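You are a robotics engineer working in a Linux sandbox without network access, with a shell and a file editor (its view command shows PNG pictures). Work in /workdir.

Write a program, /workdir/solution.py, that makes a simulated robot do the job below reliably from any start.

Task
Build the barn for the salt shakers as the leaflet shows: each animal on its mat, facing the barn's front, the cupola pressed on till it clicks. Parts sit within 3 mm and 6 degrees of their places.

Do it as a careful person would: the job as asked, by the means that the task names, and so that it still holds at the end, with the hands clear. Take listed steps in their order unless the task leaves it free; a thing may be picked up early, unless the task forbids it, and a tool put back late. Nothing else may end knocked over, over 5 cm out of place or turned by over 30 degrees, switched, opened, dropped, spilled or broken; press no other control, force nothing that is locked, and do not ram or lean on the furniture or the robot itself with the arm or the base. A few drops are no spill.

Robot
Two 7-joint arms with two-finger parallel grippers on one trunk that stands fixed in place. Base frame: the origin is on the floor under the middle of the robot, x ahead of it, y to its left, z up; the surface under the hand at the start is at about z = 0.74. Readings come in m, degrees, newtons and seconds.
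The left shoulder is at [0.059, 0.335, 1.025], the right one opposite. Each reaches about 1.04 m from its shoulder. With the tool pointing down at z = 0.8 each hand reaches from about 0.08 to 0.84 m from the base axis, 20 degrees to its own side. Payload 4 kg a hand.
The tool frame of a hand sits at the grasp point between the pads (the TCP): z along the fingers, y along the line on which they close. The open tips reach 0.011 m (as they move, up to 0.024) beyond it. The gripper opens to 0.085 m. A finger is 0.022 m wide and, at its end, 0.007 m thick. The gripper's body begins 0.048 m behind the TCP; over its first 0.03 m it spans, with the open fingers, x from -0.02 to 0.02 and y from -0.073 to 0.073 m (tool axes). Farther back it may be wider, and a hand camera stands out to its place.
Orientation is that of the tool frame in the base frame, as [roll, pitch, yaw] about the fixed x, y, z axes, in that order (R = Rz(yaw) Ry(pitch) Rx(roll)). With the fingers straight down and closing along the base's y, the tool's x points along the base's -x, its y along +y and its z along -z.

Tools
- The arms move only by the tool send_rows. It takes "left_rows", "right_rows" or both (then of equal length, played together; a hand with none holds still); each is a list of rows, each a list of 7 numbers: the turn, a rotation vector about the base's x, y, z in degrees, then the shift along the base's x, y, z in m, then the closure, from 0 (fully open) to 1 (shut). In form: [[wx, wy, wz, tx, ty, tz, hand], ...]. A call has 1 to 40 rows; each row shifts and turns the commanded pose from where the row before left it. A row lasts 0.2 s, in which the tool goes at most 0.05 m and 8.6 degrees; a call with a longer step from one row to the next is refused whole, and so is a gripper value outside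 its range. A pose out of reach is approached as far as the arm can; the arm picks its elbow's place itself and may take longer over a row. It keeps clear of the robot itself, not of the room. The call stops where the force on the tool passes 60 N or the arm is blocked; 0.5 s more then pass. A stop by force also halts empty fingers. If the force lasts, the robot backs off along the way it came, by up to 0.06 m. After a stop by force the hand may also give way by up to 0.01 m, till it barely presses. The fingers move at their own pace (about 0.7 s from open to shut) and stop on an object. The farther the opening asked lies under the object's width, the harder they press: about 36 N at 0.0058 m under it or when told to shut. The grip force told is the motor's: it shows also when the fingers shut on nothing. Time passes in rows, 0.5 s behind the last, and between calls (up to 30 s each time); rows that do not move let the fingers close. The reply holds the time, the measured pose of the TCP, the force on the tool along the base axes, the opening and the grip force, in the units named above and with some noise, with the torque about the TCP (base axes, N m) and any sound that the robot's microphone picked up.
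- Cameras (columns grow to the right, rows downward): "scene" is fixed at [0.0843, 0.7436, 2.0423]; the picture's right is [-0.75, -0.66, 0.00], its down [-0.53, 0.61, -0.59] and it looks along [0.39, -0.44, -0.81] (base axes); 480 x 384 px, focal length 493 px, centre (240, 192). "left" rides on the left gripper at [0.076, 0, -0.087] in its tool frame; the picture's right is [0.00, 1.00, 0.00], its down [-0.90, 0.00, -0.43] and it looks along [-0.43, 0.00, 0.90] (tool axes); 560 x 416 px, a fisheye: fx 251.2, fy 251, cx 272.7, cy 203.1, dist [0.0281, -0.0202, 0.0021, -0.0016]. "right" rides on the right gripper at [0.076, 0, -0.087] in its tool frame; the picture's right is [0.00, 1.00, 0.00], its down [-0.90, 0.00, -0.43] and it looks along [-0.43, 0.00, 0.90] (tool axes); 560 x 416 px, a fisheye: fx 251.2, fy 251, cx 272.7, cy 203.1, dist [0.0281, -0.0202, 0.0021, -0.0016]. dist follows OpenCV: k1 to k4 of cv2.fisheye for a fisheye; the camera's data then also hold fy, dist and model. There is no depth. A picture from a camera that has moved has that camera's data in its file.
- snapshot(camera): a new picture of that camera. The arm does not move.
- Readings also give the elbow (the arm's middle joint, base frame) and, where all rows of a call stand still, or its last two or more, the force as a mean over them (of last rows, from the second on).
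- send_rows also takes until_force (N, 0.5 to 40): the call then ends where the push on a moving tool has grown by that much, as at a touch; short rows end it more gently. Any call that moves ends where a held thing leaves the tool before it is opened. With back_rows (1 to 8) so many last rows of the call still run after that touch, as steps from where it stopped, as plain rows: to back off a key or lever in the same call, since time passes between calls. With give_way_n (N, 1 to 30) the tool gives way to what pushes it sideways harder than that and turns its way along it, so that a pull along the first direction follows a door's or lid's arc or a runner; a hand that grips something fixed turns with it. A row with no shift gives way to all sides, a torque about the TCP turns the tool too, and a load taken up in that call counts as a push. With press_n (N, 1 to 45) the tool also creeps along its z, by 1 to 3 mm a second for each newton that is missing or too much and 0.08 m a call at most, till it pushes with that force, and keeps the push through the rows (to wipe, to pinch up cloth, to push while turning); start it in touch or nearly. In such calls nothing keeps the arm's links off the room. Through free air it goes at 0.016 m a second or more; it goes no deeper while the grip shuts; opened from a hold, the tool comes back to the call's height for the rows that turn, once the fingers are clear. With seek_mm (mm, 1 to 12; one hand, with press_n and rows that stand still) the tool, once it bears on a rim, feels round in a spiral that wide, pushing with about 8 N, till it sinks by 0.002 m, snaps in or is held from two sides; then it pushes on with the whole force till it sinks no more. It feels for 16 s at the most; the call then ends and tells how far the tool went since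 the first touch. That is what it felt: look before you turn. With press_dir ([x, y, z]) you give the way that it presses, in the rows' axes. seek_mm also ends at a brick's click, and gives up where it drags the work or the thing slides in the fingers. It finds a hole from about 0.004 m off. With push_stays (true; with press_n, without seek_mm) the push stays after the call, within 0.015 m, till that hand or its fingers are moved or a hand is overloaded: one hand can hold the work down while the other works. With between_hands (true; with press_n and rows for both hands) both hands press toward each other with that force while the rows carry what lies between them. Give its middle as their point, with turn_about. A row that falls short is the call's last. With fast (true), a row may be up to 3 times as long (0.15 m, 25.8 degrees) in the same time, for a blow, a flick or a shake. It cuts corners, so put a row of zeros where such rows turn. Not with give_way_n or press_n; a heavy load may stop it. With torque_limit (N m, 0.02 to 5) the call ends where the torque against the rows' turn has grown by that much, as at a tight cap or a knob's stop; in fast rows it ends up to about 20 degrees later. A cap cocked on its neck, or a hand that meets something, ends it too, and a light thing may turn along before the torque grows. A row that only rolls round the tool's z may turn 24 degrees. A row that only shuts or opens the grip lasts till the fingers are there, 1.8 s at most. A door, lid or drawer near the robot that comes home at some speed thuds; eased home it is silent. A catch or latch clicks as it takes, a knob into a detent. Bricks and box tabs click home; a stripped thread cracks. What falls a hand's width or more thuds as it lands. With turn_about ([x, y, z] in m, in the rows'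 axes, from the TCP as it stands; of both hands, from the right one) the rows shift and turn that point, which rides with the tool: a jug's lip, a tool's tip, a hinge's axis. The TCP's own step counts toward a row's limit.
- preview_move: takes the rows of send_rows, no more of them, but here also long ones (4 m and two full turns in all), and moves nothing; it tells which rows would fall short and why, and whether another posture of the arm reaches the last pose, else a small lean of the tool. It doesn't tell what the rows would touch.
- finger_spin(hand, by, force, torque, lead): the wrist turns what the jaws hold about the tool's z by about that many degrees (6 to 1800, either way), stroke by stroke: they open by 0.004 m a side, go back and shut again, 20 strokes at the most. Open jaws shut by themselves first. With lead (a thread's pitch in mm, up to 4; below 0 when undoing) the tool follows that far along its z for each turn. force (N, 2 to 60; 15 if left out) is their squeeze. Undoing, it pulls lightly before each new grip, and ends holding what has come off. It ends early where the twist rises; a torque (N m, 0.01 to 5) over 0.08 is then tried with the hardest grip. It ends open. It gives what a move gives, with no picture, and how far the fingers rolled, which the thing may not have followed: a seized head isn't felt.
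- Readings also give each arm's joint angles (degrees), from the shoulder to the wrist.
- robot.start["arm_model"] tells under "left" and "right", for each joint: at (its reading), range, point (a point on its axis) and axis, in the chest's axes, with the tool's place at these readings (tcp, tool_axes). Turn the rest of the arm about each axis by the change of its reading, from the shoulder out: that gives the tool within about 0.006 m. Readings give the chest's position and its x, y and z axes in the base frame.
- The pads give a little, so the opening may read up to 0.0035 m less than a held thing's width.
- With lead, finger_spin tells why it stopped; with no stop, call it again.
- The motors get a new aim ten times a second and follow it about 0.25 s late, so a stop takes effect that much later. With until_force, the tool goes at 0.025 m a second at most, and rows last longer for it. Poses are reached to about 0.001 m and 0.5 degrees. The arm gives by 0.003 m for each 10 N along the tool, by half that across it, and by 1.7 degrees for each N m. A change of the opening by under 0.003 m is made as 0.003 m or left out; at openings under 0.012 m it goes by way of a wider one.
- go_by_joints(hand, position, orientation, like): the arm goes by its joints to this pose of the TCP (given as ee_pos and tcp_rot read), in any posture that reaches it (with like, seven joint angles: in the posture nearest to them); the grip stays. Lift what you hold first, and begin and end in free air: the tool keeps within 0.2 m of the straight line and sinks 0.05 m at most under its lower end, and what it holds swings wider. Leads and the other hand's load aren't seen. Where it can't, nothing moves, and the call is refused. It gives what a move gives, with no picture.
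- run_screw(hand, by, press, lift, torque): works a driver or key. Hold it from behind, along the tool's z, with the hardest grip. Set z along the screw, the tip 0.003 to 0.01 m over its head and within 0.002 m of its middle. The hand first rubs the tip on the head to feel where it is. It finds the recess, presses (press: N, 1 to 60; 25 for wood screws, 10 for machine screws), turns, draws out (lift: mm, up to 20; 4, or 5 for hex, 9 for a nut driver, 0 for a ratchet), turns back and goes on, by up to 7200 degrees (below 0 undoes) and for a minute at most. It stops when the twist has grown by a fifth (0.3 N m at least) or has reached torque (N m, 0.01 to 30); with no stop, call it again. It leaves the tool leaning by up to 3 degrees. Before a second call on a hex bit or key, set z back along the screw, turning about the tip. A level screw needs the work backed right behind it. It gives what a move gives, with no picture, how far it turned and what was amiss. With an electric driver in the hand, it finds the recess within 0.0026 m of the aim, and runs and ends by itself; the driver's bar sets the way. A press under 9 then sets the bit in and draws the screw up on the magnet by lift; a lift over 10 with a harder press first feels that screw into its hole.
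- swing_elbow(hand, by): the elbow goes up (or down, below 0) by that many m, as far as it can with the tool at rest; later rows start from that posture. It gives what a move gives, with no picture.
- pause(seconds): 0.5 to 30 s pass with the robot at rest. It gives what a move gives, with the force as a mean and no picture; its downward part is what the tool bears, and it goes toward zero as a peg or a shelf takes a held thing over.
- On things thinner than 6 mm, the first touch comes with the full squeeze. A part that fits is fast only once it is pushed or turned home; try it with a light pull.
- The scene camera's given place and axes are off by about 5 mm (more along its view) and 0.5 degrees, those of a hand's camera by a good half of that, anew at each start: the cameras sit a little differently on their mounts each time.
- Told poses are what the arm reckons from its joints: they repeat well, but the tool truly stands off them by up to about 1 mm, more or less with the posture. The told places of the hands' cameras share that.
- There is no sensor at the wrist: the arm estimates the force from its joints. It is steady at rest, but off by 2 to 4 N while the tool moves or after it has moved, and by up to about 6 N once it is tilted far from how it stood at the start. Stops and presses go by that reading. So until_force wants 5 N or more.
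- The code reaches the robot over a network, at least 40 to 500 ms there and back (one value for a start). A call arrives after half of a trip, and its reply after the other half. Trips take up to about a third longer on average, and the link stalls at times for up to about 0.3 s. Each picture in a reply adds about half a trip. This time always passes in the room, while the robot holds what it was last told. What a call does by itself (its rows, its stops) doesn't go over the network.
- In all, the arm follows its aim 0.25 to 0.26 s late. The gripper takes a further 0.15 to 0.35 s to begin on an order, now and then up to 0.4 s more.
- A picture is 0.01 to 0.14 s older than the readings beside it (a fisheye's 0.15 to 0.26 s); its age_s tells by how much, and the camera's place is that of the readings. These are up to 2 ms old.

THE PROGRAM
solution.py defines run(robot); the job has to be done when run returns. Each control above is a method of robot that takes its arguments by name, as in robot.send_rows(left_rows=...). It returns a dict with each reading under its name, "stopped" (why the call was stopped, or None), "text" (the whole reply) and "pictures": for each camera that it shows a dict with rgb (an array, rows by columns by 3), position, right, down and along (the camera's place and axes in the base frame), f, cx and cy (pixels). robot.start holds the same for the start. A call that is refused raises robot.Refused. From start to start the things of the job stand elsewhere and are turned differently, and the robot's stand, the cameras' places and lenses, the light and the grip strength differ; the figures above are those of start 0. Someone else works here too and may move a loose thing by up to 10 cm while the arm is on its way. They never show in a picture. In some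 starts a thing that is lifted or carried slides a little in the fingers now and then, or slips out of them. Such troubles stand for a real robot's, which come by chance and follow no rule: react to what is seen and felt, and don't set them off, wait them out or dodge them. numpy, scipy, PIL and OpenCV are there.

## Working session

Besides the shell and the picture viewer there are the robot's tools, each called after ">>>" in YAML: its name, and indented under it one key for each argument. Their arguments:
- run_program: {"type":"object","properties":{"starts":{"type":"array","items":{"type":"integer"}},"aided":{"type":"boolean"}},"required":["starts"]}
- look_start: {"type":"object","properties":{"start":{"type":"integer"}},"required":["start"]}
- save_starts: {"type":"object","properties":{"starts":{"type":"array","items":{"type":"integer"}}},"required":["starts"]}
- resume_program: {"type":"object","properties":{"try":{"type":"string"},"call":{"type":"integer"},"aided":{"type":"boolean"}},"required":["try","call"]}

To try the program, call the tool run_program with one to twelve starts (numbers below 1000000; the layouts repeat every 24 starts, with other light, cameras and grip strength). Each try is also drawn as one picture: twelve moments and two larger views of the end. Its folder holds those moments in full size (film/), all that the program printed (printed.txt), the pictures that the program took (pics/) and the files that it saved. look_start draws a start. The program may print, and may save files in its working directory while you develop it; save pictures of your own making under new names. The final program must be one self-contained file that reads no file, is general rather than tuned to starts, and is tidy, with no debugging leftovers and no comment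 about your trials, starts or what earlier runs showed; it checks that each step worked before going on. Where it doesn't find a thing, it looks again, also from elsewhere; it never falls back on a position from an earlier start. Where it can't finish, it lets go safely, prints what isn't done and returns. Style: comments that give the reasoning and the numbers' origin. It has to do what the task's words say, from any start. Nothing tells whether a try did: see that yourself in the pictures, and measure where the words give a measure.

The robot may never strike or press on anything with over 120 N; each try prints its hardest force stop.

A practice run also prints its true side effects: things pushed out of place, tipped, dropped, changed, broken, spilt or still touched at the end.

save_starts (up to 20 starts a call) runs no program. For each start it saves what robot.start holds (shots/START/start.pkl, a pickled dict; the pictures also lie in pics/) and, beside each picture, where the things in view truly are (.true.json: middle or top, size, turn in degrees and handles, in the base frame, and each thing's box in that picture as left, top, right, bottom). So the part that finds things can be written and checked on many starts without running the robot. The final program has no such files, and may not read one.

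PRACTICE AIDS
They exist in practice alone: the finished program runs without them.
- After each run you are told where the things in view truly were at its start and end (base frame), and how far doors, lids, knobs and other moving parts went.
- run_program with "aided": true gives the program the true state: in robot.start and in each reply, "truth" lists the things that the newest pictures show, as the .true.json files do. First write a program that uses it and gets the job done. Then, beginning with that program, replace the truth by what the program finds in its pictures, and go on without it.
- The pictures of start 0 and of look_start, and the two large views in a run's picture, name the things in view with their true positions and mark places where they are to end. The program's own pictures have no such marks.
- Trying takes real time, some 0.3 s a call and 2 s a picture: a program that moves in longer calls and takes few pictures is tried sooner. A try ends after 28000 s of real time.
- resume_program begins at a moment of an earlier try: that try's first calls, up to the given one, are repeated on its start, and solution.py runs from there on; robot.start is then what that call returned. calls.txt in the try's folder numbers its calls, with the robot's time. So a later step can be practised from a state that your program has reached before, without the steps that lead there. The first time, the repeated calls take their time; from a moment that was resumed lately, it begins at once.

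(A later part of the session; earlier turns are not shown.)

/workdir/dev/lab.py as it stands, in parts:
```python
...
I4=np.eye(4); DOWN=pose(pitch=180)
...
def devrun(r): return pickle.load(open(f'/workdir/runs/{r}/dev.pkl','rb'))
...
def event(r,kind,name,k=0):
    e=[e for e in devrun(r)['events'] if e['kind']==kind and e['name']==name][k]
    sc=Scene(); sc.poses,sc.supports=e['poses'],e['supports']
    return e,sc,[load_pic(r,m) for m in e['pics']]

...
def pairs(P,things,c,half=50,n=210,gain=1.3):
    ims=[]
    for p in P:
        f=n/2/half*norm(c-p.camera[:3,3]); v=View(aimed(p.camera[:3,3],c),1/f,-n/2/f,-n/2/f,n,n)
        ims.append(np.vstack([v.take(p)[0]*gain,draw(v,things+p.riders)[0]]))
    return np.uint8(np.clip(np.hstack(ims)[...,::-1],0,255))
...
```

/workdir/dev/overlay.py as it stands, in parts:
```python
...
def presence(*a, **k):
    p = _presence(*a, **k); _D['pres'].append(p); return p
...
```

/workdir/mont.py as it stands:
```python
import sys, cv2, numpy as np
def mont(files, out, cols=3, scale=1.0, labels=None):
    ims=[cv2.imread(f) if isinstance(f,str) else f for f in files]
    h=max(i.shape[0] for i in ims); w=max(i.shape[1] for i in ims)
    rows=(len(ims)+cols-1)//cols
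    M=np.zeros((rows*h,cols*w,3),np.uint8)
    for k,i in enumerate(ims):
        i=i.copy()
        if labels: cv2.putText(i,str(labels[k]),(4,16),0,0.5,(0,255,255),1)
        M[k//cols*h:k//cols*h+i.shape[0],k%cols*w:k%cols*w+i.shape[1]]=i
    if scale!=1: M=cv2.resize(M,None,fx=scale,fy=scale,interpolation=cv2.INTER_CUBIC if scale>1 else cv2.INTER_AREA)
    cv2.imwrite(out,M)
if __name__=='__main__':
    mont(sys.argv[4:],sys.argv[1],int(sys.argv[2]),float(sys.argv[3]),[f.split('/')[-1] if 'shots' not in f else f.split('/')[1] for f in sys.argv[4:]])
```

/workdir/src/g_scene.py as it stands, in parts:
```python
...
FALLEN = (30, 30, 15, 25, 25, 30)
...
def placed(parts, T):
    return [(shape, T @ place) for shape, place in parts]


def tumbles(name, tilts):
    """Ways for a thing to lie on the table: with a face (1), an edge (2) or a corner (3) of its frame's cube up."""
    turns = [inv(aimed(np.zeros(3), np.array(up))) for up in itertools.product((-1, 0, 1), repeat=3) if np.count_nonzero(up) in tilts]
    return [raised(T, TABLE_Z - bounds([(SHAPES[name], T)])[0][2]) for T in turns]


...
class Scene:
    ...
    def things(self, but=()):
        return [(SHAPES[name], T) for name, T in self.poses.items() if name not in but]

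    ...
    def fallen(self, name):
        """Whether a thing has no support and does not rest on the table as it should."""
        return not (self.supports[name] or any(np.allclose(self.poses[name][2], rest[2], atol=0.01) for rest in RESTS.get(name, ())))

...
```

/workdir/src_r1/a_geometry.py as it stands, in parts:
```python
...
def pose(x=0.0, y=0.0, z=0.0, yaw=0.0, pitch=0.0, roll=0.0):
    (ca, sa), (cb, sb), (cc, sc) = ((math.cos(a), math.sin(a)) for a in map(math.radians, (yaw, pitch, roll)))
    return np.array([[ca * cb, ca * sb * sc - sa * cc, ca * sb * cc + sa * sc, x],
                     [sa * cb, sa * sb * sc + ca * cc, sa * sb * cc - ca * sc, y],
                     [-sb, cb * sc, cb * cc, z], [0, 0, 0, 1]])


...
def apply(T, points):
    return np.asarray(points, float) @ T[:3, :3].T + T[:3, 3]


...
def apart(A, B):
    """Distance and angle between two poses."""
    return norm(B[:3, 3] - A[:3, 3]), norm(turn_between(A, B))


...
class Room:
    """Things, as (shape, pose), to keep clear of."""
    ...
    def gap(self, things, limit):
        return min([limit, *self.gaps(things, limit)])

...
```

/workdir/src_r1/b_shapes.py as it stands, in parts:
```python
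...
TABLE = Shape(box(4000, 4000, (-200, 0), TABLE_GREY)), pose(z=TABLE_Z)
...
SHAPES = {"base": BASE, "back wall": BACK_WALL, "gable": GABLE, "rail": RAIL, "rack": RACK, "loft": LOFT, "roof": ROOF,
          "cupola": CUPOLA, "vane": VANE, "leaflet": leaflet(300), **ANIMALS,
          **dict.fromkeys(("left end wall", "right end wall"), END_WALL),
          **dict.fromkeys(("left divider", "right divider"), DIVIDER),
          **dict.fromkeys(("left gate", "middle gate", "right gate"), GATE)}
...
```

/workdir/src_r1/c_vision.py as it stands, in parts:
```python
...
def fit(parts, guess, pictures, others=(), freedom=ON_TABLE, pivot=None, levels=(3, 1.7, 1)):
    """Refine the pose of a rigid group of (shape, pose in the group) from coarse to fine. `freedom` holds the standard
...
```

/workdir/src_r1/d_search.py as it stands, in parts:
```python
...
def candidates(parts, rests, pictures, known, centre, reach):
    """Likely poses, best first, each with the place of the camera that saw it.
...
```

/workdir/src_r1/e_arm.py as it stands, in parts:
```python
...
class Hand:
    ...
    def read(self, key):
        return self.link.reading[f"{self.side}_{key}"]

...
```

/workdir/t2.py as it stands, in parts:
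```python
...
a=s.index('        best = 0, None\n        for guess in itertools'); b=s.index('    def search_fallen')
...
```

```bash
cd /workdir; cat src/b_shapes.py
```

```text
# ----------------------------------------------------------------------------
# The kit, measured with the hand cameras.
# ----------------------------------------------------------------------------

TABLE_Z = 740
TABLE_GREY = (170, 170, 170)
TABLE = Shape(box(4000, 4000, (-200, 0), TABLE_GREY)), pose(z=TABLE_Z)
GREEN, YELLOW, RED, TRIM = (80, 115, 62), (195, 160, 70), (145, 50, 45), (225, 215, 200)
WOOD, BOARD, SLATE, BLACK, GOLD = (200, 160, 108), (148, 118, 88), (79, 81, 87), (40, 40, 40), (210, 172, 80)

TAB = 10
STALL, SIDE, MAT_Y, BACK_Y, GATE_Y = 83.2, 124.7, 4.5, 46, -39.5


def slot(x, y, length, width, top, colour):
    return box(around(x, length), around(y, width), around(top, 1), colour, paint=True)


def mat(x, y, top, colour):
    return Egg((x, y, top), (22, 22, 0.5), colour, paint=True)


def pair(centre, radii, colour, roll=0, pitch=0, yaw=0, paint=False):
    """An ellipsoid and its mirror image in the plane x = 0."""
    return [Egg(np.multiply(centre, (side, 1, 1)), radii, colour, roll, side * pitch, side * yaw, paint) for side in (-1, 1)]


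def ball(centre, radius, colour):
    return Egg(centre, (radius,) * 3, colour)


def tab(x, width, thickness, colour):
    return box(around(x, width), thickness, (-TAB, 0), colour)


def bar(a, b, width, thickness, colour=TRIM):
    """A strip of trim from a to b (x, z), on both faces of a plate."""
    side = unit((a[1] - b[1], b[0] - a[0])) * width / 2
    return plate([np.add(end, sign * side) for end in (a, b) for sign in (-1, 1)], thickness + 1, colour, paint=True)


def framed(x, width, low, high, strip, thickness, crossed):
    inner = around(x, width - 2 * strip), (low + strip, high - strip)
    (x0, x1), (z0, z1) = inner
    bars = [((x0, z0), (x1, z1)), ((x0, z1), (x1, z0))] if crossed else [((x, z0), (x, z1))]
    return [box(around(x, width), thickness + 1, (low, high), TRIM, paint=True),
            box(inner[0], thickness + 1, inner[1], RED, paint=True), *(bar(a, b, strip, thickness) for a, b in bars)]


PIT = (30, 40, 26)
BASE = Shape(box(296, 132, (-18, 0), GREEN),
             *(slot(x, BACK_Y, 31, 9, 0, PIT) for x in (-STALL, STALL)),
             *(slot(x, MAT_Y, 9, 41, 0, PIT) for x in (-SIDE, -STALL / 2, STALL / 2, SIDE)),
             *(slot(x, GATE_Y, 31, 7, 0, PIT) for x in (-STALL, 0, STALL)),
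             *(mat(x, MAT_Y, 0, YELLOW) for x in (-STALL, 0, STALL)))

WALL_HIGH = 90
BACK_WALL = Shape(box(257, 8, (0, 89), RED), *(tab(x, 30, 8, RED) for x in (-STALL, STALL)),
                  *(s for x in (-STALL, 0, STALL) for s in framed(x, 35.6, 43.9, 77.2, 3.3, 8, crossed=False)))
END_WALL = Shape(box(72, 8, (0, WALL_HIGH), RED), tab(0, 40, 8, RED), box(23.3, 8, (WALL_HIGH, 98), RED),
                 *framed(0, 69.5, 1.5, 88.5, 5.3, 8, crossed=True))
DIVIDER = Shape(box(72, 8, (0, 50), WOOD), tab(0, 40, 8, WOOD))
GATE = Shape(box(67.6, 6, (0, 28), RED), tab(0, 30, 6, RED), *framed(0, 65.5, 1, 27, 3.5, 6, crossed=True))
GABLE = Shape(plate(mirrored([(95, 0), (95, 19), (69, 78.7), (0, 108.5)]), 6, RED),
              *(tab(x, 30, 6, RED) for x in (-50, 50)), *framed(0, 32, 57.7, 89.2, 3.7, 6, crossed=True))
RAIL = Shape(box(170, 6, (0, 5), TRIM), box(170, 6, (16, 22), TRIM), *(tab(x, 30, 6, TRIM) for x in (-50, 50)),
             *(box(around(x, 6), 5, (0, 20), TRIM) for x in np.linspace(-81, 81, 9)))
LOFT_THICK, LOFT_MAT, LOFT_SLOT_Y, EAVE_X = 12, 40, 38, 105.3
KNOT = (70, 55, 40)
LOFT = Shape(box(276, 102, (-LOFT_THICK, 0), WOOD), box(10, 40, (0, 28), WOOD),
             *(s for side in (-1, 1) for s in (
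                 slot(side * SIDE, 0, 9, 25, 0, KNOT), slot(side * EAVE_X, 0, 9, 61, 0, KNOT),
                 slot(side * 50, LOFT_SLOT_Y, 31, 7, 0, KNOT), slot(side * 50, -LOFT_SLOT_Y, 31, 7, 0, KNOT),
                 mat(side * LOFT_MAT, 0, 0, YELLOW))))


def gambrel(thickness, y, colour):
    eave, knee, ridge = np.array([(114, 10), (78.7, 89), (0, 123.4)])
    inner = [corner - thickness * np.array(way) for corner, way in ((eave, (1.08, 0)), (knee, (0.66, 0.8)), (ridge, (0, 1.08)))]
    return [plate(np.multiply(outline, (side, 1)), y, colour) for side in (-1, 1)
            for outline in ([eave, knee, *inner[:2]], [knee, ridge, *inner[1:]])]


PLINTH = 140
ROOF = Shape(*gambrel(5, 93, SLATE), *gambrel(7.5, (-48.6, -46.5), TRIM), *gambrel(7.5, (46.5, 48.6), TRIM),
             *(box(around(x, 16), 94, (0, 13), TRIM) for x in (-EAVE_X, EAVE_X)),
             *(box(around(x, 8), 60, (-TAB, 0), WOOD) for x in (-EAVE_X, EAVE_X)),
             box(32, 32, (110, PLINTH), TRIM), lathe([(5, 130), (5, 147), (4, 149)], BOARD))
RACK_HOLE = 118.5
RACK = Shape(box(270, 290, (-16, 0), BOARD), slot(RACK_HOLE, 0, 7.7, 7.7, 0, BLACK))
RACK_PLACES = {"back wall": (0, 125), "gable": (0, 75), "left end wall": (-55, 25), "right end wall": (55, 25),
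               "left divider": (-55, -25), "right divider": (55, -25),
               "left gate": (-98, -75), "middle gate": (0, -75), "right gate": (98, -75), "rail": (0, -125)}


def legs(x, y, radius, high, colour):
    return [lathe([(radius, 0), (radius, high)], colour, i * x, j * y, sides=8) for i in (-1, 1) for j in (-1, 1)]


def eyes(x, y, z):
    return pair((x, y, z), (1.5, 1.5, 1.5), BLACK)


def holes(y, z, colour):
    return Egg((0, y, z), (4.2, 0.8, 2), np.multiply(colour, 0.55), paint=True)


# An animal's origin lies under the middle of its body, and it faces its own -y, as the barn does.
HIDE, SPOT, PINK, BROWN, DARK_BROWN = (215, 212, 205), (70, 68, 68), (196, 135, 142), (112, 84, 64), (85, 66, 52)
ORANGE, FUR = (172, 105, 55), (122, 122, 125)
COW = Shape(Egg((0, 0, 30.2), (12.9, 18, 13), HIDE), ball((0, -16.5, 46.9), 10.4, HIDE), *legs(8.6, 9.6, 3.8, 22, (140, 135, 120)),
            *pair((13.4, -14.7, 50.8), (4.9, 1.8, 2.7), HIDE), *pair((5.5, -15.7, 58.8), (1.4, 1.4, 5.4), (205, 192, 162), pitch=27),
            Egg((0, -25.7, 44.3), (6.5, 3.7, 4.6), PINK), *eyes(5.1, -24.6, 51.6), ball((0, -20.6, 34.3), 3.1, RED),
            Egg((0, 18.8, 25.7), (1.3, 1.3, 8.7), (140, 135, 120)), holes(2.7, 42.5, HIDE),
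            *(Egg(at, radii, SPOT, paint=True) for at, radii in (((2.2, 13.5, 36.9), (6.3, 3.5, 7)), ((-9.6, 8.1, 25.4), (3.5,) * 3),
                                                                 ((-7.9, -12.4, 24.4), (6,) * 3), ((9.1, -11.1, 35.3), (6,) * 3))))
PIG = Shape(Egg((0, 0, 22.8), (15, 18.4, 13.8), PINK), Egg((0, -16.1, 25.8), (10.4, 9.3, 10.8), PINK),
            *legs(8.2, 10.5, 3.8, 15, (155, 110, 105)), *pair((7.5, -15.9, 36.4), (3.6, 1.9, 5.2), PINK, roll=20, pitch=23),
            Egg((0, -25, 22.8), (6.4, 3.4, 5), (195, 150, 145)), *eyes(5.2, -23.6, 30.5),
            Egg((0, 19.5, 28.5), (1.2, 3.6, 3.9), PINK), holes(3.7, 36, PINK))
RABBIT = Shape(Egg((0, 0, 17.9), (14.8, 17.4, 15.7), FUR), lathe([(10.2, 0), (10.2, 5)], FUR, sides=16),
               Egg((0, -14.3, 35.6), (10.3, 11.6, 9.7), FUR), *pair((5, -8, 57.2), (3.5, 2.8, 16.5), FUR, roll=-15, pitch=7.4),
               *pair((13, 3.6, 12), (4.8, 10.3, 9.1), FUR), *pair((7.3, -16.9, 4), (4.6, 7.5, 3.7), FUR),
               ball((0, -25.8, 34.2), 1.8, PINK), *eyes(7.3, -21.2, 38.9), ball((0, 16.7, 12.2), 5.1, (180, 178, 170)),
               Egg((0, -10.9, 26.9), (9.8, 9.8, 2), YELLOW, roll=11), holes(3.3, 33.3, FUR))
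HEN = Shape(Egg((0, 0, 18.8), (16.2, 19.7, 16.3), ORANGE), lathe([(10, 0), (10, 5)], ORANGE, sides=16),
            Egg((0, -11.4, 37.5), (8.3, 8.3, 15.7), ORANGE, roll=-6.7), Egg((0, -12.8, 54.6), (7.9, 8.8, 7.8), ORANGE),
            Egg((0, -23, 53.3), (2, 4.1, 2), YELLOW), *eyes(6.5, -17.4, 56.2), Egg((0, -20.5, 47), (1.8, 2.3, 4.2), RED),
            *(Egg((0, y, z), (1.6, 3.1, 4.4), RED) for y, z in ((-17.4, 62.7), (-12.9, 63.8), (-8.3, 62.8))),
            *pair((16.3, 2.7, 22.1), (3, 13.3, 8.4), (100, 74, 55)), Egg((0, 16.6, 38.3), (2.8, 4.5, 13), ORANGE, roll=-17),
            *pair((6.4, 17.1, 34.5), (2.6, 4.2, 11.3), ORANGE, roll=-16, pitch=13), holes(3, 34.8, ORANGE))
OWL = Shape(lathe([(10, 0), (16.5, 9.5), (18.8, 20.3), (17.8, 34.7), (17.1, 51.8), (14.2, 58.4), (6.6, 64), (0, 64.6)], BROWN, sides=20),
            *pair((7.7, -15.6, 50), (7.6, 2.3, 7.6), TRIM), *pair((8, -17.2, 50), (4.3, 1.5, 4.3), ORANGE),
            *pair((7.6, -18.4, 49.8), (2.3, 1, 2.3), BLACK), Egg((0, -18.5, 42.8), (2, 2, 4.7), BLACK),
            *pair((11.5, -2.7, 65.1), (2.5, 2.4, 6.5), BROWN, pitch=23.4), *pair((17.7, 2.5, 27.4), (2.5, 10.8, 16.6), DARK_BROWN),
            *pair((5.3, -14.8, 2.1), (4.1, 5.2, 2.1), ORANGE), Egg((0, -14.3, 20.5), (12, 8, 12.5), TRIM, paint=True),
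            holes(0, 64.6, BROWN))
CUPOLA_HIGH = 33
CUPOLA = Shape(lathe([(12.8, 0), (12.8, 22)], (125, 45, 40)), lathe([(16, 22), (16, 24.2), (6.3, CUPOLA_HIGH)], SLATE),
               Egg((0, 0, CUPOLA_HIGH), (4.8, 4.8, 0.5), (30, 30, 30), paint=True))
# The vane's origin is under its collar; its arrow points along its own x.
ARROW_Z, BRASS = 20.6, (145, 115, 58)
VANE = Shape(lathe([(1.4, -12.4), (2.7, -9), (2.7, ARROW_Z - 3)], BRASS, sides=12), lathe([(6, 0), (6, 2.5)], BRASS, sides=16),
             *(plate([(x, ARROW_Z + side * z) for x, z in outline for side in (-1, 1)], 3, GOLD) for outline in
               ([(-26, 8), (-17, 8), (-13, 3)], [(-15, 3), (15, 3)], [(12, 8), (26.2, 0)])))


def leaflet(high):
    """The leaflet up to a height, with its sheet in the plane y = 0 and its pictures as blots."""
    blots = [(-163, 215, 35, 11), (-79, 228, 28, 12), (-82, 202, 35, 11), (0, 210, 34, 18), (81, 216, 32, 19), (163, 214, 40, 28),
             (-162, 126, 32, 19), (-81, 127, 34, 25), (0, 124, 28, 27), (81, 118, 38, 25), (163, 126, 32, 28),
             (-161, 38, 25, 29), (-81, 48, 7, 9), (-80, 12, 34, 10), (0, 10, 22, 10), (81, 38, 32, 30), (163, 43, 41, 18)]
    stand = Hull([(x, y, z) for x in (-170, 170) for y, z in ((3, 0), (3, high), (0.43 * high, 0.25 * high))], TABLE_GREY)
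    return Shape(box(424, (0, 3), (0, high), (235, 228, 215)), stand,
                 *(Egg((x, 0, z), (rx, 1, rz), (125, 105, 88), paint=True) for x, z, rx, rz in blots))


ANIMALS = {"cow": COW, "pig": PIG, "rabbit": RABBIT, "hen": HEN, "owl": OWL}
SMALL = (*ANIMALS, "cupola", "vane")
SHAPES = {"base": BASE, "back wall": BACK_WALL, "gable": GABLE, "rail": RAIL, "rack": RACK, "loft": LOFT, "roof": ROOF,
          "cupola": CUPOLA, "vane": VANE, "leaflet": leaflet(300), **ANIMALS,
          **dict.fromkeys(("left end wall", "right end wall"), END_WALL),
          **dict.fromkeys(("left divider", "right divider"), DIVIDER),
          **dict.fromkeys(("left gate", "middle gate", "right gate"), GATE)}


# ----------------------------------------------------------------------------
# The gripper, in its tool frame. It is drawn to hide what it hides, and its
# outline in its own camera's picture tells how that camera sits on its mount.
# ----------------------------------------------------------------------------

OPEN = 85.2
MOUNT = pose(76.4, 0, -87, pitch=-25.5) @ pose(yaw=90)     # the camera as the data sheet has it


def tip_rise(width):
    """How much farther than when open the fingers reach: they swing on links of 57.5 mm."""
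    return math.sqrt(57.5 ** 2 - (37 + (width - OPEN) / 2) ** 2) - 44


def tip_reach(width):
    return 11 + tip_rise(width)


@functools.lru_cache(maxsize=None)
def gripper(width):
    swing = np.array([(width - OPEN) / 2, tip_rise(width)])
    turn = math.atan2(37, 44) - math.atan2(*(swing + (37, 44)))
    root, crank = np.array([13.2, -77.5]), np.array([30.6, -83.5])
    inner, outer = swing + (50.2, -33.5), swing + (68.2, -40)
    knee = crank + spin((0, 0, math.degrees(turn)))[:2, :2] @ (31.5, -4.1)
    ring = np.array([(math.cos(a), math.sin(a)) for a in np.arange(16) * math.pi / 8])

    def link(a, b, radius):
        return np.r_[a + radius * ring, b + radius * ring]

    # Each piece: its half thickness along x and its (y, z) outline.
    pieces = [(7.1, swing + [(48, -35), (56, -35), (56, 4.6), (48, 4.6)]),
              (9.2, swing + [(50, -29.3), (68, -35.8), (68, -41.9), (46, -41.9)]),
              (12.15, link(inner, 0.6 * inner + 0.4 * root, 5.75)),
              (17.3, link(0.63 * inner + 0.37 * root, root, 5.95)),
              (12, link(outer, knee, 5.95)), (11, link(knee, crank, 6.5)),
              (8, [(0, -49.4), (8.2, -47.2), (15.95, -47.2), (15.95, -60), (0, -60)]),
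              (10.9, [(0, -51.3), (15.95, -51.3), (20.15, -53.45), (26, -60), (0, -60)]),
              (7.7, [(0, -58), (20, -58), (32, -66), (44.6, -85), (0, -90)])]
    pad = np.add(mirrored([(10.9, -26.1), (10.9, 8.05), (7.9, 11.1)]), (0, swing[1]))
    pads = [plate(pad, side * (swing[0] + np.array([42.65, 49.25])), BLACK) for side in (-1, 1)]
    rest = [Hull([(x, side * y, z) for x in (-half, half) for y, z in outline], BLACK)
            for half, outline in pieces for side in (-1, 1)]
    return Shape(*pads, *rest, shaded=False)


# What lies behind the gripper: the wrist, the gripper's housing, and the camera on its bracket.
SHELL = (205, 205, 205)
WRIST = Shape(lathe([(46, -355), (46, -140)], SHELL, sides=12), lathe([(38, -142), (38, -84)], BLACK, sides=12),
              box((-58, 0), 44, (-120, -79), BLACK), box((60, 102), 40, (-125, -78), BLACK), box((30, 62), 30, (-125, -95), BLACK))
UPPER_ARM, FOREARM, WRIST_BACK = 420, 315, 311      # shoulder to elbow to wrist to TCP, from the arm's model
LINKS = [Shape(lathe([(52, -45), (52, length + 45)], SHELL, sides=10)) for length in (UPPER_ARM, FOREARM)]
```

```bash
cd /workdir; cat > t.py <<'E'
exec(open('dev/lab.py').read())
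ims=[]
for r,name,c in (('023_start69','pig',(271,46,753)),('023_start73','cow',(567,-145,753))):
    e,sc,P=event(r,'stock',name,1)
    D=devrun(r); print(r,[ (n,c.round(),y) for n,c,y in D['truth'][[k for k in D['truth'] if name in k][0]]][-1], len(P),[p.camera[:3,3].round() for p in P])
    ims.append(pairs(P[:5],sc.things([name]),np.array(c,float),half=70,n=260)[:260])
w=max(i.shape[1] for i in ims)
cv2.imwrite('v/a.png',np.vstack([np.pad(i,((0,0),(0,w-i.shape[1]),(0,0))) for i in ims]))
E
python t.py
```

```text
023_start69 (780, array([271.,  46., 753.]), 75.0) 5 [array([ 405.,   94., 1040.]), array([ 375., -138.,  941.]), array([589., -15., 942.]), array([259., 312., 997.]), array([582., 279., 996.])]
023_start73 (694, array([ 567., -145.,  753.]), 129.0) 5 [array([ 565., -165., 1039.]), array([ 351., -186.,  943.]), array([535.,  68., 942.]), array([ 529., -417.,  997.]), array([284.,  57., 888.])]
```

View /workdir/v/a.png

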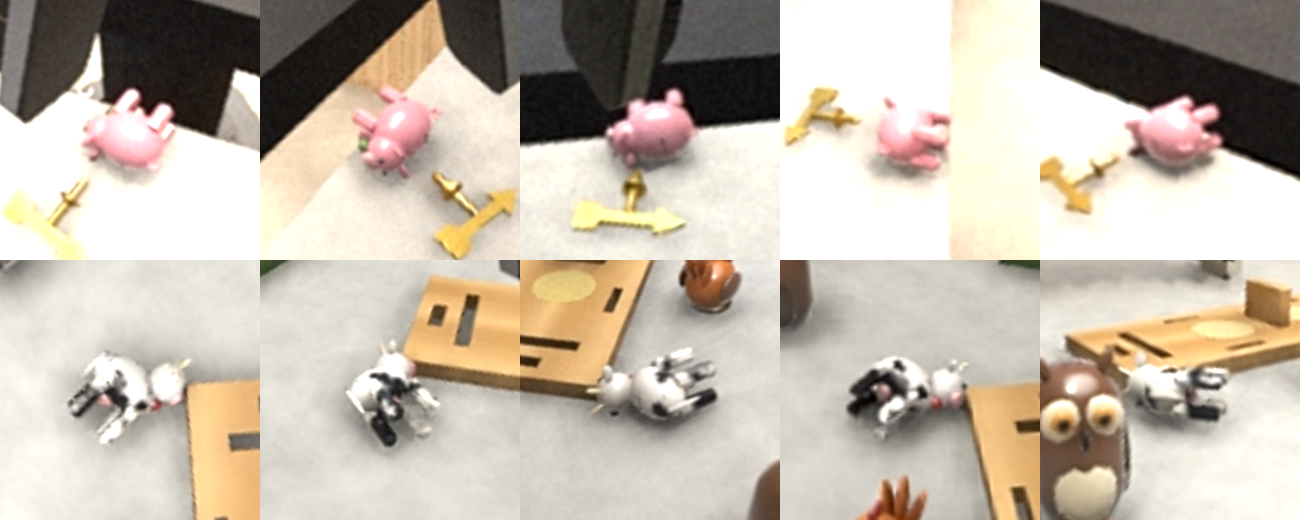

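```bash
cd /workdir; cat > t.py <<'E'
exec(open('dev/lab.py').read())
ims=[]; out={}
for r,name,c in (('023_start69','pig',(271,46,753)),('023_start73','cow',(567,-145,753))):
    e,sc,P=event(r,'stock',name,1)
    sh=SHAPES[name]; parts=[(sh,I4)]; known=sc.things([name])
    res=[]
    for roll in (90,-90):
      for yaw in range(0,360,30):
        T=pose(*c,yaw)@pose(pitch=roll)@pose(*-sh.middle)
        f=fit(parts,T,P,known,FALLEN,levels=(6,4,3)); res.append((f.score,f.pose,roll,yaw))
    res.sort(key=lambda a:-a[0])
    for s,T,roll,yaw in res[:4]:
        f=fit(parts,T,P,known,FALLEN,levels=(3,1.7,1.7,1)); print(name,'%.2f %.2f'%(s,f.score),'pres %.2f'%presence(placed(parts,f.pose),P,known),[round(presence(placed(parts,f.pose),[p],known),2) for p in P],apply(f.pose,sh.middle),f.pose[2,:3],roll,yaw,'gap',Room([TABLE,*known]).gap(placed(parts,f.pose),8))
        out.setdefault(name,f.pose)
    ims.append(pairs(P[:5],known+placed(parts,out[name]),np.array(c,float),half=50,n=260,gain=1.1))
    cs=candidates(parts,tumbles(name,(1,)),P,known,np.array(c[:2],float),140)[:16]
    print([ (int(apart(T,out[name])[0]),int(apart(T,out[name])[1])) for T,_ in cs])
pickle.dump(out,open('v/fallen.pkl','wb'))
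w=max(i.shape[1] for i in ims)
cv2.imwrite('v/a.png',np.vstack([np.pad(i,((0,0),(0,w-i.shape[1]),(0,0))) for i in ims]))
E
python t.py
```

```text
pig 0.52 0.33 pres 0.40 [np.float64(0.37), np.float64(0.38), np.float64(0.37), np.float64(0.43), np.float64(0.4)] [275.69  47.11 745.77] [ 1.   -0.06  0.02] -90 30 gap -9.374034726409391
pig 0.52 0.34 pres 0.39 [np.float64(0.35), np.float64(0.4), np.float64(0.35), np.float64(0.39), np.float64(0.39)] [275.29  46.56 748.83] [ 1.   -0.03  0.04] -90 0 gap -6.15789192538484
pig 0.52 0.34 pres 0.41 [np.float64(0.31), np.float64(0.39), np.float64(0.44), np.float64(0.39), np.float64(0.47)] [273.58  45.09 742.88] [-0.99  0.07 -0.08] 90 210 gap -12.020080381675047
pig 0.51 0.36 pres 0.42 [np.float64(0.41), np.float64(0.39), np.float64(0.35), np.float64(0.5), np.float64(0.36)] [275.08  47.03 749.99] [-0.96 -0.1   0.25] 90 150 gap -8.360537384926426
[(43, 179), (49, 152), (25, 93), (44, 149), (18, 150), (44, 179), (45, 163), (45, 94), (12, 4), (38, 139), (25, 176), (26, 36), (23, 178), (23, 143), (44, 152), (42, 141)]
cow 0.58 0.35 pres 0.45 [np.float64(0.24), np.float64(0.48), np.float64(0.42), np.float64(0.37), np.float64(0.67)] [ 568.25 -142.88  749.57] [-0.99  0.06  0.1 ] 90 30 gap -6.848268545718673
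cow 0.55 0.31 pres 0.40 [np.float64(0.31), np.float64(0.45), np.float64(0.29), np.float64(0.29), np.float64(0.61)] [ 566.19 -136.23  754.01] [-0.99  0.   -0.12] 90 0 gap -5.952157520696684
cow 0.54 0.27 pres 0.37 [np.float64(0.26), np.float64(0.42), np.float64(0.32), np.float64(0.18), np.float64(0.57)] [ 569.87 -138.46  755.37] [-0.98  0.1   0.15] 90 210 gap -2.277520586091873
cow 0.52 0.17 pres 0.23 [np.float64(0.09), np.float64(0.15), np.float64(0.13), np.float64(0.24), np.float64(0.61)] [ 566.38 -138.86  750.88] [0.98 0.03 0.19] -90 300 gap -7.697123964901085
[(21, 176), (15, 179), (24, 32), (32, 140), (19, 173), (16, 100), (22, 133), (20, 100), (107, 167), (7, 10), (97, 107), (91, 124), (25, 153), (87, 179), (111, 161), (22, 173)]
```

View /workdir/v/a.png

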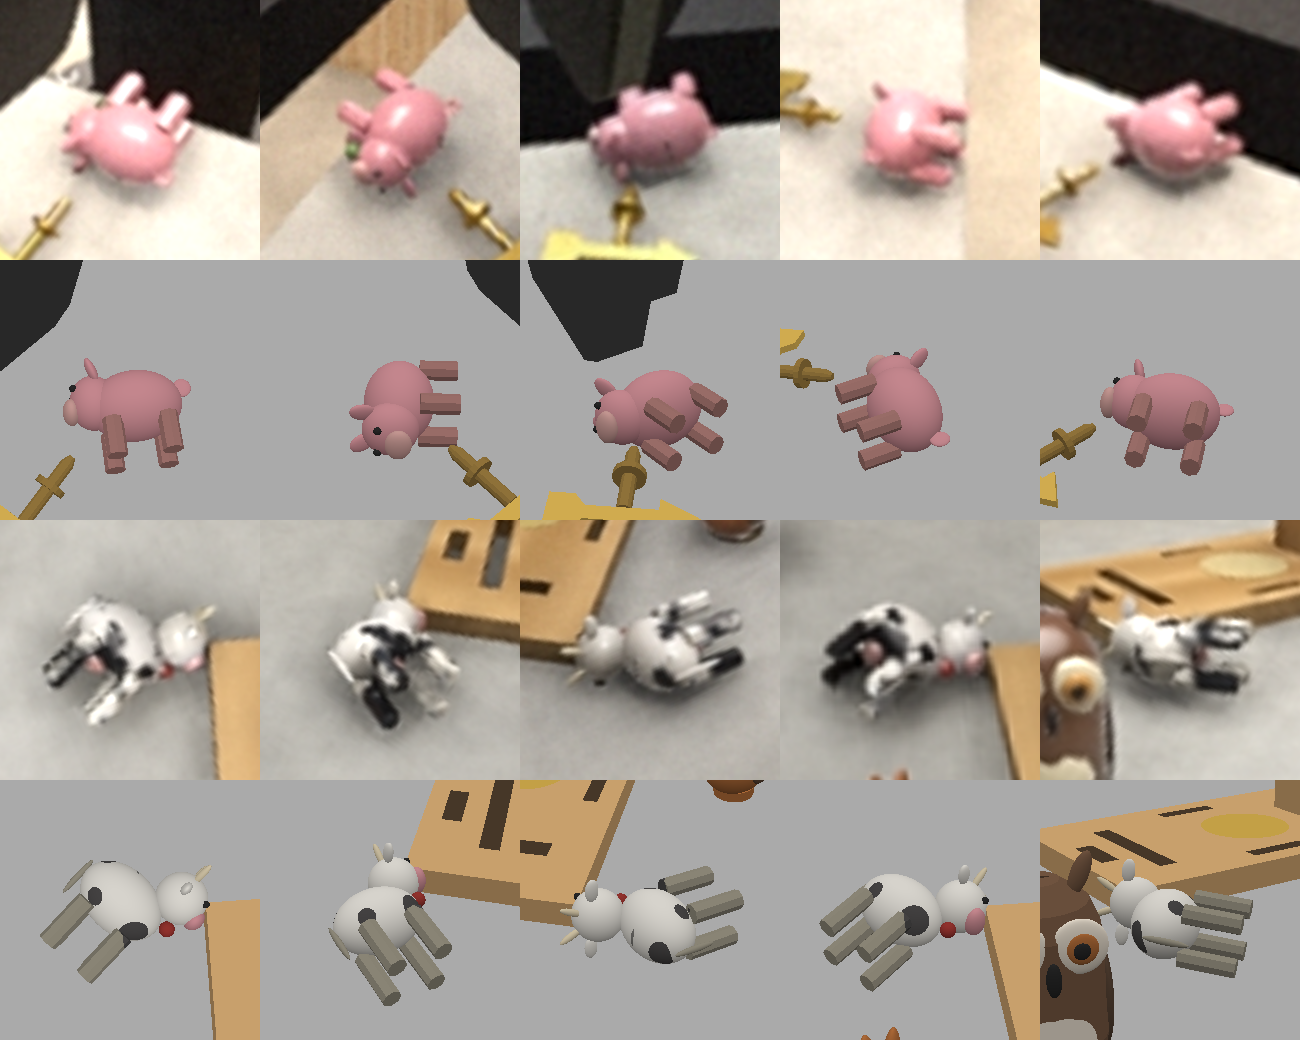

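```bash
cd /workdir; for s in 68 70 71 72 74 75 76 77 78 79; do echo == $s; grep -E "DROP|RECOVER" runs/023_start$s/log.txt | cut -c1-130 | awk '{k=$0; sub(/^ *[0-9]+ +[0-9.]+ /,"",k); if(k!=p) print; p=k}' | grep -v "has slipped out" | head -14; done
```

```text
== 68
  73  204.9 !!!!! RECOVER base the pig does not go down into its place
 251  628.6 DROP back wall at [659.4 272.2 801.7]
 379  966.3 DROP rabbit at [ 434.8 -315.   831.4]
 420 1060.1 DROP right divider at [485.2 145.8 897.7]
 590 1523.3 !!!!! RECOVER loft the loft let the fingers close to 0 mm, not to 10
 746 1938.0 DROP cupola at [ 445.7 -386.6  998.9]
 778 2065.3 !!!!! RECOVER cupola the cupola is nowhere to be seen
 963 3055.4 !!!!! RECOVER cupola the cupola is not where it was
1045 3425.7 !!!!! RECOVER cupola the cupola let the fingers close to 0 mm, not to 32
1178 4002.1 !!!!! RECOVER cupola the cupola is not where it was
1224 4194.7 !!!!! RECOVER cupola the cupola let the fingers close to 0 mm, not to 32
1404 4964.5 !!!!! RECOVER cupola the cupola is not where it was
1451 5163.2 !!!!! RECOVER cupola the cupola let the fingers close to 0 mm, not to 32
== 70
  30   95.8 DROP back wall at [641.  145.7 821.3]
  92  256.6 DROP left end wall at [550.8 299.8 878. ]
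 234  627.5 DROP right gate at [449.  146.8 814.2]
 280  752.4 !!!!! RECOVER middle gate the middle gate has swung so far in the fingers that they would knock something
 412 1092.5 !!!!! RECOVER hen the hen let the fingers close to 0 mm, not to 16
 471 1238.7 DROP rail at [401.  244.8 800.8]
== 71
  43  143.8 !!!!! RECOVER base the hen is not where it was
 384 1052.9 DROP gable at [660.  215.6 815.2]
 417 1147.5 !!!!! RECOVER gable the base is not where it was
 520 1448.3 DROP cupola at [ 478.2 -521.2  882.8]
== 72
 120  307.9 DROP right end wall at [589.  145.5 896. ]
 132  345.2 !!!!! RECOVER right end wall the right end wall has no grasp that takes it to its place
== 74
  72  188.7 DROP base at [ 796.4 -107.8  819. ]
 161  418.3 DROP left end wall at [584.  146.1 895.6]
 321  844.8 DROP right gate at [497.1  77.3 897.3]
 462 1217.1 DROP gable at [628.5 169.  945.8]
 505 1401.7 !!!!! RECOVER gable the base is not where it was
 519 1446.6 !!!!! RECOVER gable there is no clear way for the left hand
 527 1469.9 !!!!! RECOVER gable the gable had to be put down
 556 1570.7 !!!!! RECOVER right divider the right divider has no grasp that takes it to its place
 592 1752.5 !!!!! RECOVER right divider the right divider is not where it was
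 665 2087.3 !!!!! RECOVER right divider the right divider let the fingers close to 0 mm, not to 8
 739 2426.7 !!!!! RECOVER right divider the right divider is not where it was
 848 2908.7 !!!!! RECOVER right divider the right divider has no grasp that takes it to its place
== 75
 518 1349.2 !!!!! RECOVER vane the base is not where it was
== 76
  43  135.1 !!!!! RECOVER base the owl is not where it was
  66  203.6 DROP owl at [ 456.6 -165.2  743.1]
  69  210.9 !!!!! RECOVER base drop failed
 118  335.9 DROP base at [870.5 -86.9 786.3]
 406 1097.0 !!!!! RECOVER left gate the left gate has swung so far in the fingers that they would knock something
 496 1351.8 DROP gable at [664.1 286.3 918.3]
 519 1423.6 !!!!! RECOVER gable there is no clear way for the left hand
 526 1437.9 !!!!! RECOVER gable the gable had to be put down
 549 1497.7 !!!!! RECOVER gable the gable let the fingers close to 0 mm, not to 30
 724 1969.4 !!!!! RECOVER vane the vane has shifted in the fingers
== 77
 174  462.1 DROP left end wall at [596.6 308.7 897.4]
 232  638.9 !!!!! RECOVER cow the rack is not where it was
 303  836.5 !!!!! RECOVER cow the left gate is not where it was
 489 1324.5 !!!!! RECOVER middle gate the base is not where it was
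 551 1489.1 DROP loft at [ 609.5 -249.7  888.5]
 598 1610.6 !!!!! RECOVER gable the gable let the fingers close to 0 mm, not to 6
 608 1635.9 !!!!! RECOVER gable the gable has no grasp that takes it to its place
== 78
  92  239.4 DROP right end wall at [629.5  63.4 894.9]
 350  922.8 DROP gable at [696.7 288.7 932.4]
 415 1104.1 !!!!! RECOVER owl the base is not where it was
 528 1394.2 !!!!! RECOVER vane the vane has shifted in the fingers
== 79
 198  525.6 DROP right divider at [569.  292.9 813.8]
 234  669.5 !!!!! RECOVER right divider the right divider is nowhere to be seen
 278  896.9 !!!!! RECOVER right divider the right divider let the fingers close to 0 mm, not to 8
 312 1054.3 !!!!! RECOVER right divider the right divider is not where it was
 353 1243.4 !!!!! RECOVER right divider the right divider let the fingers close to 0 mm, not to 8
 475 1778.6 !!!!! RECOVER right divider the right divider is not where it was
 516 1963.0 !!!!! RECOVER right divider the right divider let the fingers close to 0 mm, not to 8
 547 2088.7 !!!!! RECOVER right divider the right divider is nowhere to be seen
 583 2288.1 !!!!! RECOVER right divider the right gate has something in the fingers' way
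 621 2387.8 !!!!! RECOVER right divider the right divider let the fingers close to 0 mm, not to 8
 655 2551.3 !!!!! RECOVER right divider the right divider is not where it was
 698 2734.9 !!!!! RECOVER right divider the right divider let the fingers close to 0 mm, not to 8
 774 3102.1 !!!!! RECOVER right divider the right divider is not where it was
 814 3277.9 !!!!! RECOVER right divider the right divider let the fingers close to 0 mm, not to 8
```

```bash
cd /workdir; L(){ awk -v a=$2 -v b=$3 '$1>=a && $1<=b' runs/$1/log.txt | cut -c1-${4:-190}; }; L 023_start68 46 76; echo; L 023_start70 268 300 210 | grep -v "   \. "
```

```text
  46  135.8    . l 1  [469.1  91.9 772.1] F [-0.7  1.9  2.7] w29.3 q [ 19  45 -18 100  20  39 119] 
  47  137.4    . l 5 {'until_force': 20} [469.2  92.  788.4] F [-1.6  1.8  0.2] w29.3 q [ 18  43 -19  99  20  41 120] 
  48  144.6    . l 33  [736.5 186.9 912.9] F [-1.3  0.9 -0.4] w29.3 q [ 14  64  11  24 -10  93  11] 
  49  150.0    . l 24 {'until_force': 7} [736.7 186.9 798.1] F [-0.8  1.7  2.5] w29.3 q [ 15  67  12  38 -11  76  12] 
  50  155.7    . r 23  [545.2  97.7 896.5] F [ 0.3  1.6 -1. ] w85.1 q [ 38  37  -1  92 -16  23  77] 
  51  157.1    . r 4  [545.3  97.4 895.2] F [-0.2  1.6 -1.2] w85.1 q [ 38  37   0  92 -16  23  77] 
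  53  157.1 measure pig views [53, 52] p0.56 shift [ 1.4 12.1 -4.6 28.2 -1.  -0.3] rel 
  54  167.4    . l 40  [733.6 186.8 802.6] F [-1.4  0.7  2. ] w29.3 q [ 12  51   4  79 -16  28  23] 
  55  170.1    . l 11  [732.5 186.8 803.4] F [-1.1  1.6  0.4] w29.3 q [  9  50   0  85 -18  18  26] 
  56  171.5    . l 4  [730.9 189.9 802.8] F [0.2 0.9 1. ] w29.3 q [  9  50  -1  86 -18  18  26] 
  57  173.0    . l 12 {'until_force': 8} [731.5 189.5 797.2] F [-1.5  1.2  2.4] w29.3 q [  9  50   0  85 -18  18  26] stopped in row 5 (left hand): the force on the tool changed by as much a
  57  173.0 lower False above 19.8
  58  174.6    . l 5  [730.4 189.3 802.8] F [-1.7  2.8  0.2] w29.3 q [  8  49  -1  86 -18  17  27] 
  59  177.0    . l 9  [730.9 189.3 853. ] F [-1.7  1.3 -0.9] w29.3 q [ 10  45   1  84 -17  24  25] 
  60  179.8    . l 11 {'until_force': 7} [730.6 189.4 803. ] F [-1.5  1.7  1.9] w29.3 q [  8  49  -2  86 -17  17  26] 
  61  185.7    . r 25  [740.3  57.2 853.1] F [ 0.8  2.1 -0.6] w85.1 q [  7  77  -8  38 -58  70  -6] 
  63  185.7 measure pig views [63, 62] p0.70 shift [ 0.4 -1.5  1.3 -1.8 -0.8 -0.1] rel 
  64  189.4    . l 7  [730.6 190.1 801.8] F [-0.7  1.7  0.6] w29.3 q [  8  50   0  84 -17  21  25] 
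  65  191.0    . l 12 {'until_force': 8} [731.6 189.7 794.8] F [-2.2  2.3  1.1] w29.3 q [  9  51   0  83 -17  21  25] stopped in row 5 (left hand): the force on the tool changed by as much a
  65  191.0 lower False above 18.4
  66  192.7    . l 5  [730.3 190.3 802.1] F [-2.4  1.7 -0.7] w29.3 q [  8  50  -1  84 -17  21  25] 
  67  195.3    . l 10  [730.1 189.9 852.2] F [-1.6  0.9  0. ] w29.3 q [  9  45   1  82 -16  28  23] 
  68  198.1    . l 11 {'until_force': 7} [730.5 189.6 802.3] F [-1.3  0.2  2.4] w29.3 q [  8  50  -1  84 -16  21  25] 
  70  198.1 measure pig views [70, 69] p0.70 shift [ 0.4  0.4  0.3  0.5 -0.5  0.1] rel 
  71  201.6    . l 5  [730.5 189.1 801.9] F [-1.1  0.4  2.7] w29.3 q [  7  50  -2  84 -17  20  26] 
  72  203.3    . l 12 {'until_force': 8} [731.  189.5 795.5] F [-1.6  1.7  0.6] w29.3 q [  8  51  -2  84 -16  21  25] stopped in row 6 (left hand): the force on the tool changed by as much a
  72  203.3 lower False above 19.5
  73  204.9    . l 5  [730.6 189.7 802.2] F [-2.5  1.5 -0.3] w29.3 q [  7  50  -2  84 -17  21  26] 
  73  204.9 !! lay_base the pig does not go down into its place
  73  204.9 !!!!! RECOVER base the pig does not go down into its place
  74  206.5    . r pause  [740.3  57.3 853.2] F [ 1.   2.3 -0.5] w85.1 q [  7  77  -8  38 -58  70  -6] 
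  75  211.8    . r 24  [ 370.8 -490.5 1109.7] F [-0.8  2.  -1. ] w85.1 q [-21   5   8  90  -1  86  58] 
  76  214.4    . l 10  [730.1 189.3 851.6] F [-1.6  1.2  0.6] w29.3 q [  8  46   0  82 -16  27  24] 

 270  728.0 refit rack True p0.87 moved [0.1 0.3 0.  0.2] at [525.5 244.8 756.  -89.8]
 270  728.0 shows middle gate True p0.81
 270  728.0 GRIP middle gate left tip [19.  0.  6.] w 6.0 lean 0 open 26 margin 6.3
 273  733.5 refit rack True p0.84 moved [-0.3  0.   0.   0. ] at [525.5 245.1 756.  -89.8]
 280  752.4 refit base True p0.82 moved [-0.3 -0.3  0.  -0.1] at [572.6 -79.4 760.  -96.5]
 280  752.4 measure middle gate views [280, 279] p0.77 shift [  2.7  -0.1  -6.3  -0.  -13.2  -0. ] rel [  3.4  -6.3  19.    0.  -13.1   0.2]
 280  752.4 !! fit_in the middle gate has swung so far in the fingers that they would knock something
 280  752.4 !!!!! RECOVER middle gate the middle gate has swung so far in the fingers that they would knock something
 287  774.0 refit base True p0.79 moved [ 0.5  0.6  0.  -0.2] at [573.1 -80.  760.  -96.7]
 287  774.0 measure middle gate views [287, 286] p0.69 shift [-1.2  0.5 -0.6  0.   0.6 -0. ] rel [-1.9 -7.6 26.  -0.   0.4  0.3]
 287  774.0 !! recover the middle gate has swung so far in the fingers that they would knock something
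 287  774.0 !!!!! RECOVER middle gate the middle gate has swung so far in the fingers that they would knock something
 294  793.9 refit base True p0.78 moved [ 0.1 -0.   0.   0.1] at [573.1 -80.1 760.  -96.7]
 294  793.9 measure middle gate views [294, 293] p0.68 shift [ 0.5  0.   0.1 -0.  -0.1  0. ] rel [ 0.5 -6.7 25.9 -0.1 -0.2 -0.3]
 294  793.9 !! recover the middle gate has swung so far in the fingers that they would knock something
 294  793.9 !!!!! RECOVER middle gate the middle gate has swung so far in the fingers that they would knock something
```

```bash
cd /workdir; L(){ awk -v a=$2 -v b=$3 '$1>=a && $1<=b' runs/$1/log.txt | cut -c1-${4:-190}; }; for x in "71 410 430" "75 510 530" "77 482 500" "78 408 428" "74 498 530"; do set -- $x; echo == $1; L 023_start$1 $2 $3 170 | grep -v "   \. " | grep -v "shows.*True"; done
```

```text
== 71
 410 1132.9 refit base True p0.69 moved [-1.6  1.4  0.  -0.1] at [590.1 -98.7 760.  -89.3]
 410 1132.9 measure gable views [410, 409] p0.91 shift [-2.5  0.4  0.9  0.  -0.1 -0. ] rel [-1.4 -1.  28.1  0.1 -0.1  0.4]
 412 1142.5 lower True above 0.8
 413 1142.5 refit base True p0.81 moved [ 1.5 -1.6  0.  -0.2] at [ 588.6 -100.2  760.   -89.5]
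 417 1147.5 refit base False p0.67 moved [ 0. -0.  0.  0.] at [ 588.6 -100.2  760.   -89.5]
 417 1147.5 !! measure the base is not where it was
 417 1147.5 !! fit_in the base is not where it was
 417 1147.5 !!!!! RECOVER gable the base is not where it was
 427 1178.7 search base ([],) p0.77 (array([588.8, -99.2, 760. , -89.5]), array([0., 0., 1.])) cpu 6
 427 1178.7 ===== hen
 427 1178.7 plan hen ('0.1', 'right', None)  cpu 0
== 75
 518 1349.2 refit base False p0.65 moved [ 0. -0.  0.  0.] at [585.5  34.3 760.  -90.3]
 518 1349.2 !! measure the base is not where it was
 518 1349.2 !! fit_in the base is not where it was
 518 1349.2 !!!!! RECOVER vane the base is not where it was
 528 1379.0 search base ([],) p0.64 (array([584.5,  33.2, 760. , -90.6]), array([0., 0., 1.])) cpu 8
 528 1379.0 shows hen False p0.39
 528 1379.0 search hen ([],) p0.04 (array([ 495.5,   37.9,  740. , -175.3]), array([0., 0., 1.])) cpu 1
 528 1379.0 search hen ((), []) p0.00 (array([589.6,  68.4, 859.3, -88.8]), array([ 0.1, -0. ,  1. ])) cpu 1
 528 1379.0 search hen ((1,), []) p0.00 (array([573.9, 154.1, 758.6, -84.2]), array([-0.1, -0.1,  1. ])) cpu 17
 528 1379.0 search hen ((2, 3), []) p0.00 (array([562.7, 150. , 763.8,   3.7]), array([-0.8,  0.1,  0.6])) cpu 45
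== 77
 483 1304.1 refit base True p0.74 moved [1.2 0.3 0.  0. ] at [ 471.2  -11.1  760.  -100. ]
 483 1304.1 measure middle gate views [483, 482] p0.84 shift [-0.4  0.5 -0.1 -0.   1.3  0. ] rel [-2.  -5.8 24.8 -0.1  1.2 -0.1]
 486 1320.2 lower True above 0.4
 487 1320.2 refit base False p0.15 moved [-0.  0.  0. -0.] at [ 471.2  -11.1  760.  -100. ]
 489 1324.5 !! fit_in the base is not where it was
 489 1324.5 !!!!! RECOVER middle gate the base is not where it was
 498 1345.4 search base ([],) p0.39 (array([ 471.1,   24.3,  760. , -101.2]), array([0., 0., 1.])) cpu 3
== 78
 415 1104.1 refit base False p0.67 moved [ 0.  0.  0. -0.] at [612.1 -41.2 760.  -89.9]
 415 1104.1 !! measure the base is not where it was
 415 1104.1 !! fit_in the base is not where it was
 415 1104.1 !!!!! RECOVER owl the base is not where it was
 423 1123.7 search base ([],) p0.70 (array([611.8, -40.7, 760. , -90. ]), array([0., 0., 1.])) cpu 8
== 74
 505 1401.7 refit base False p0.42 moved [ 0.  0.  0. -0.] at [587.  -39.3 760.  -90.4]
 505 1401.7 !! measure the base is not where it was
 505 1401.7 !! fit_in the base is not where it was
 505 1401.7 !!!!! RECOVER gable the base is not where it was
 516 1430.5 search base ([],) p0.63 (array([597.7, -56.2, 760. ,  89.9]), array([0., 0., 1.])) cpu 3
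 519 1446.6 !! recover there is no clear way for the left hand
 519 1446.6 !!!!! RECOVER gable there is no clear way for the left hand
 520 1448.3 !! recover there is no clear way for the left hand
 520 1448.3 !!!!! RECOVER gable there is no clear way for the left hand
 521 1450.0 !! recover there is no clear way for the left hand
 521 1450.0 !!!!! RECOVER gable there is no clear way for the left hand
 527 1469.9 !! recover the gable had to be put down
 527 1469.9 !!!!! RECOVER gable the gable had to be put down
```

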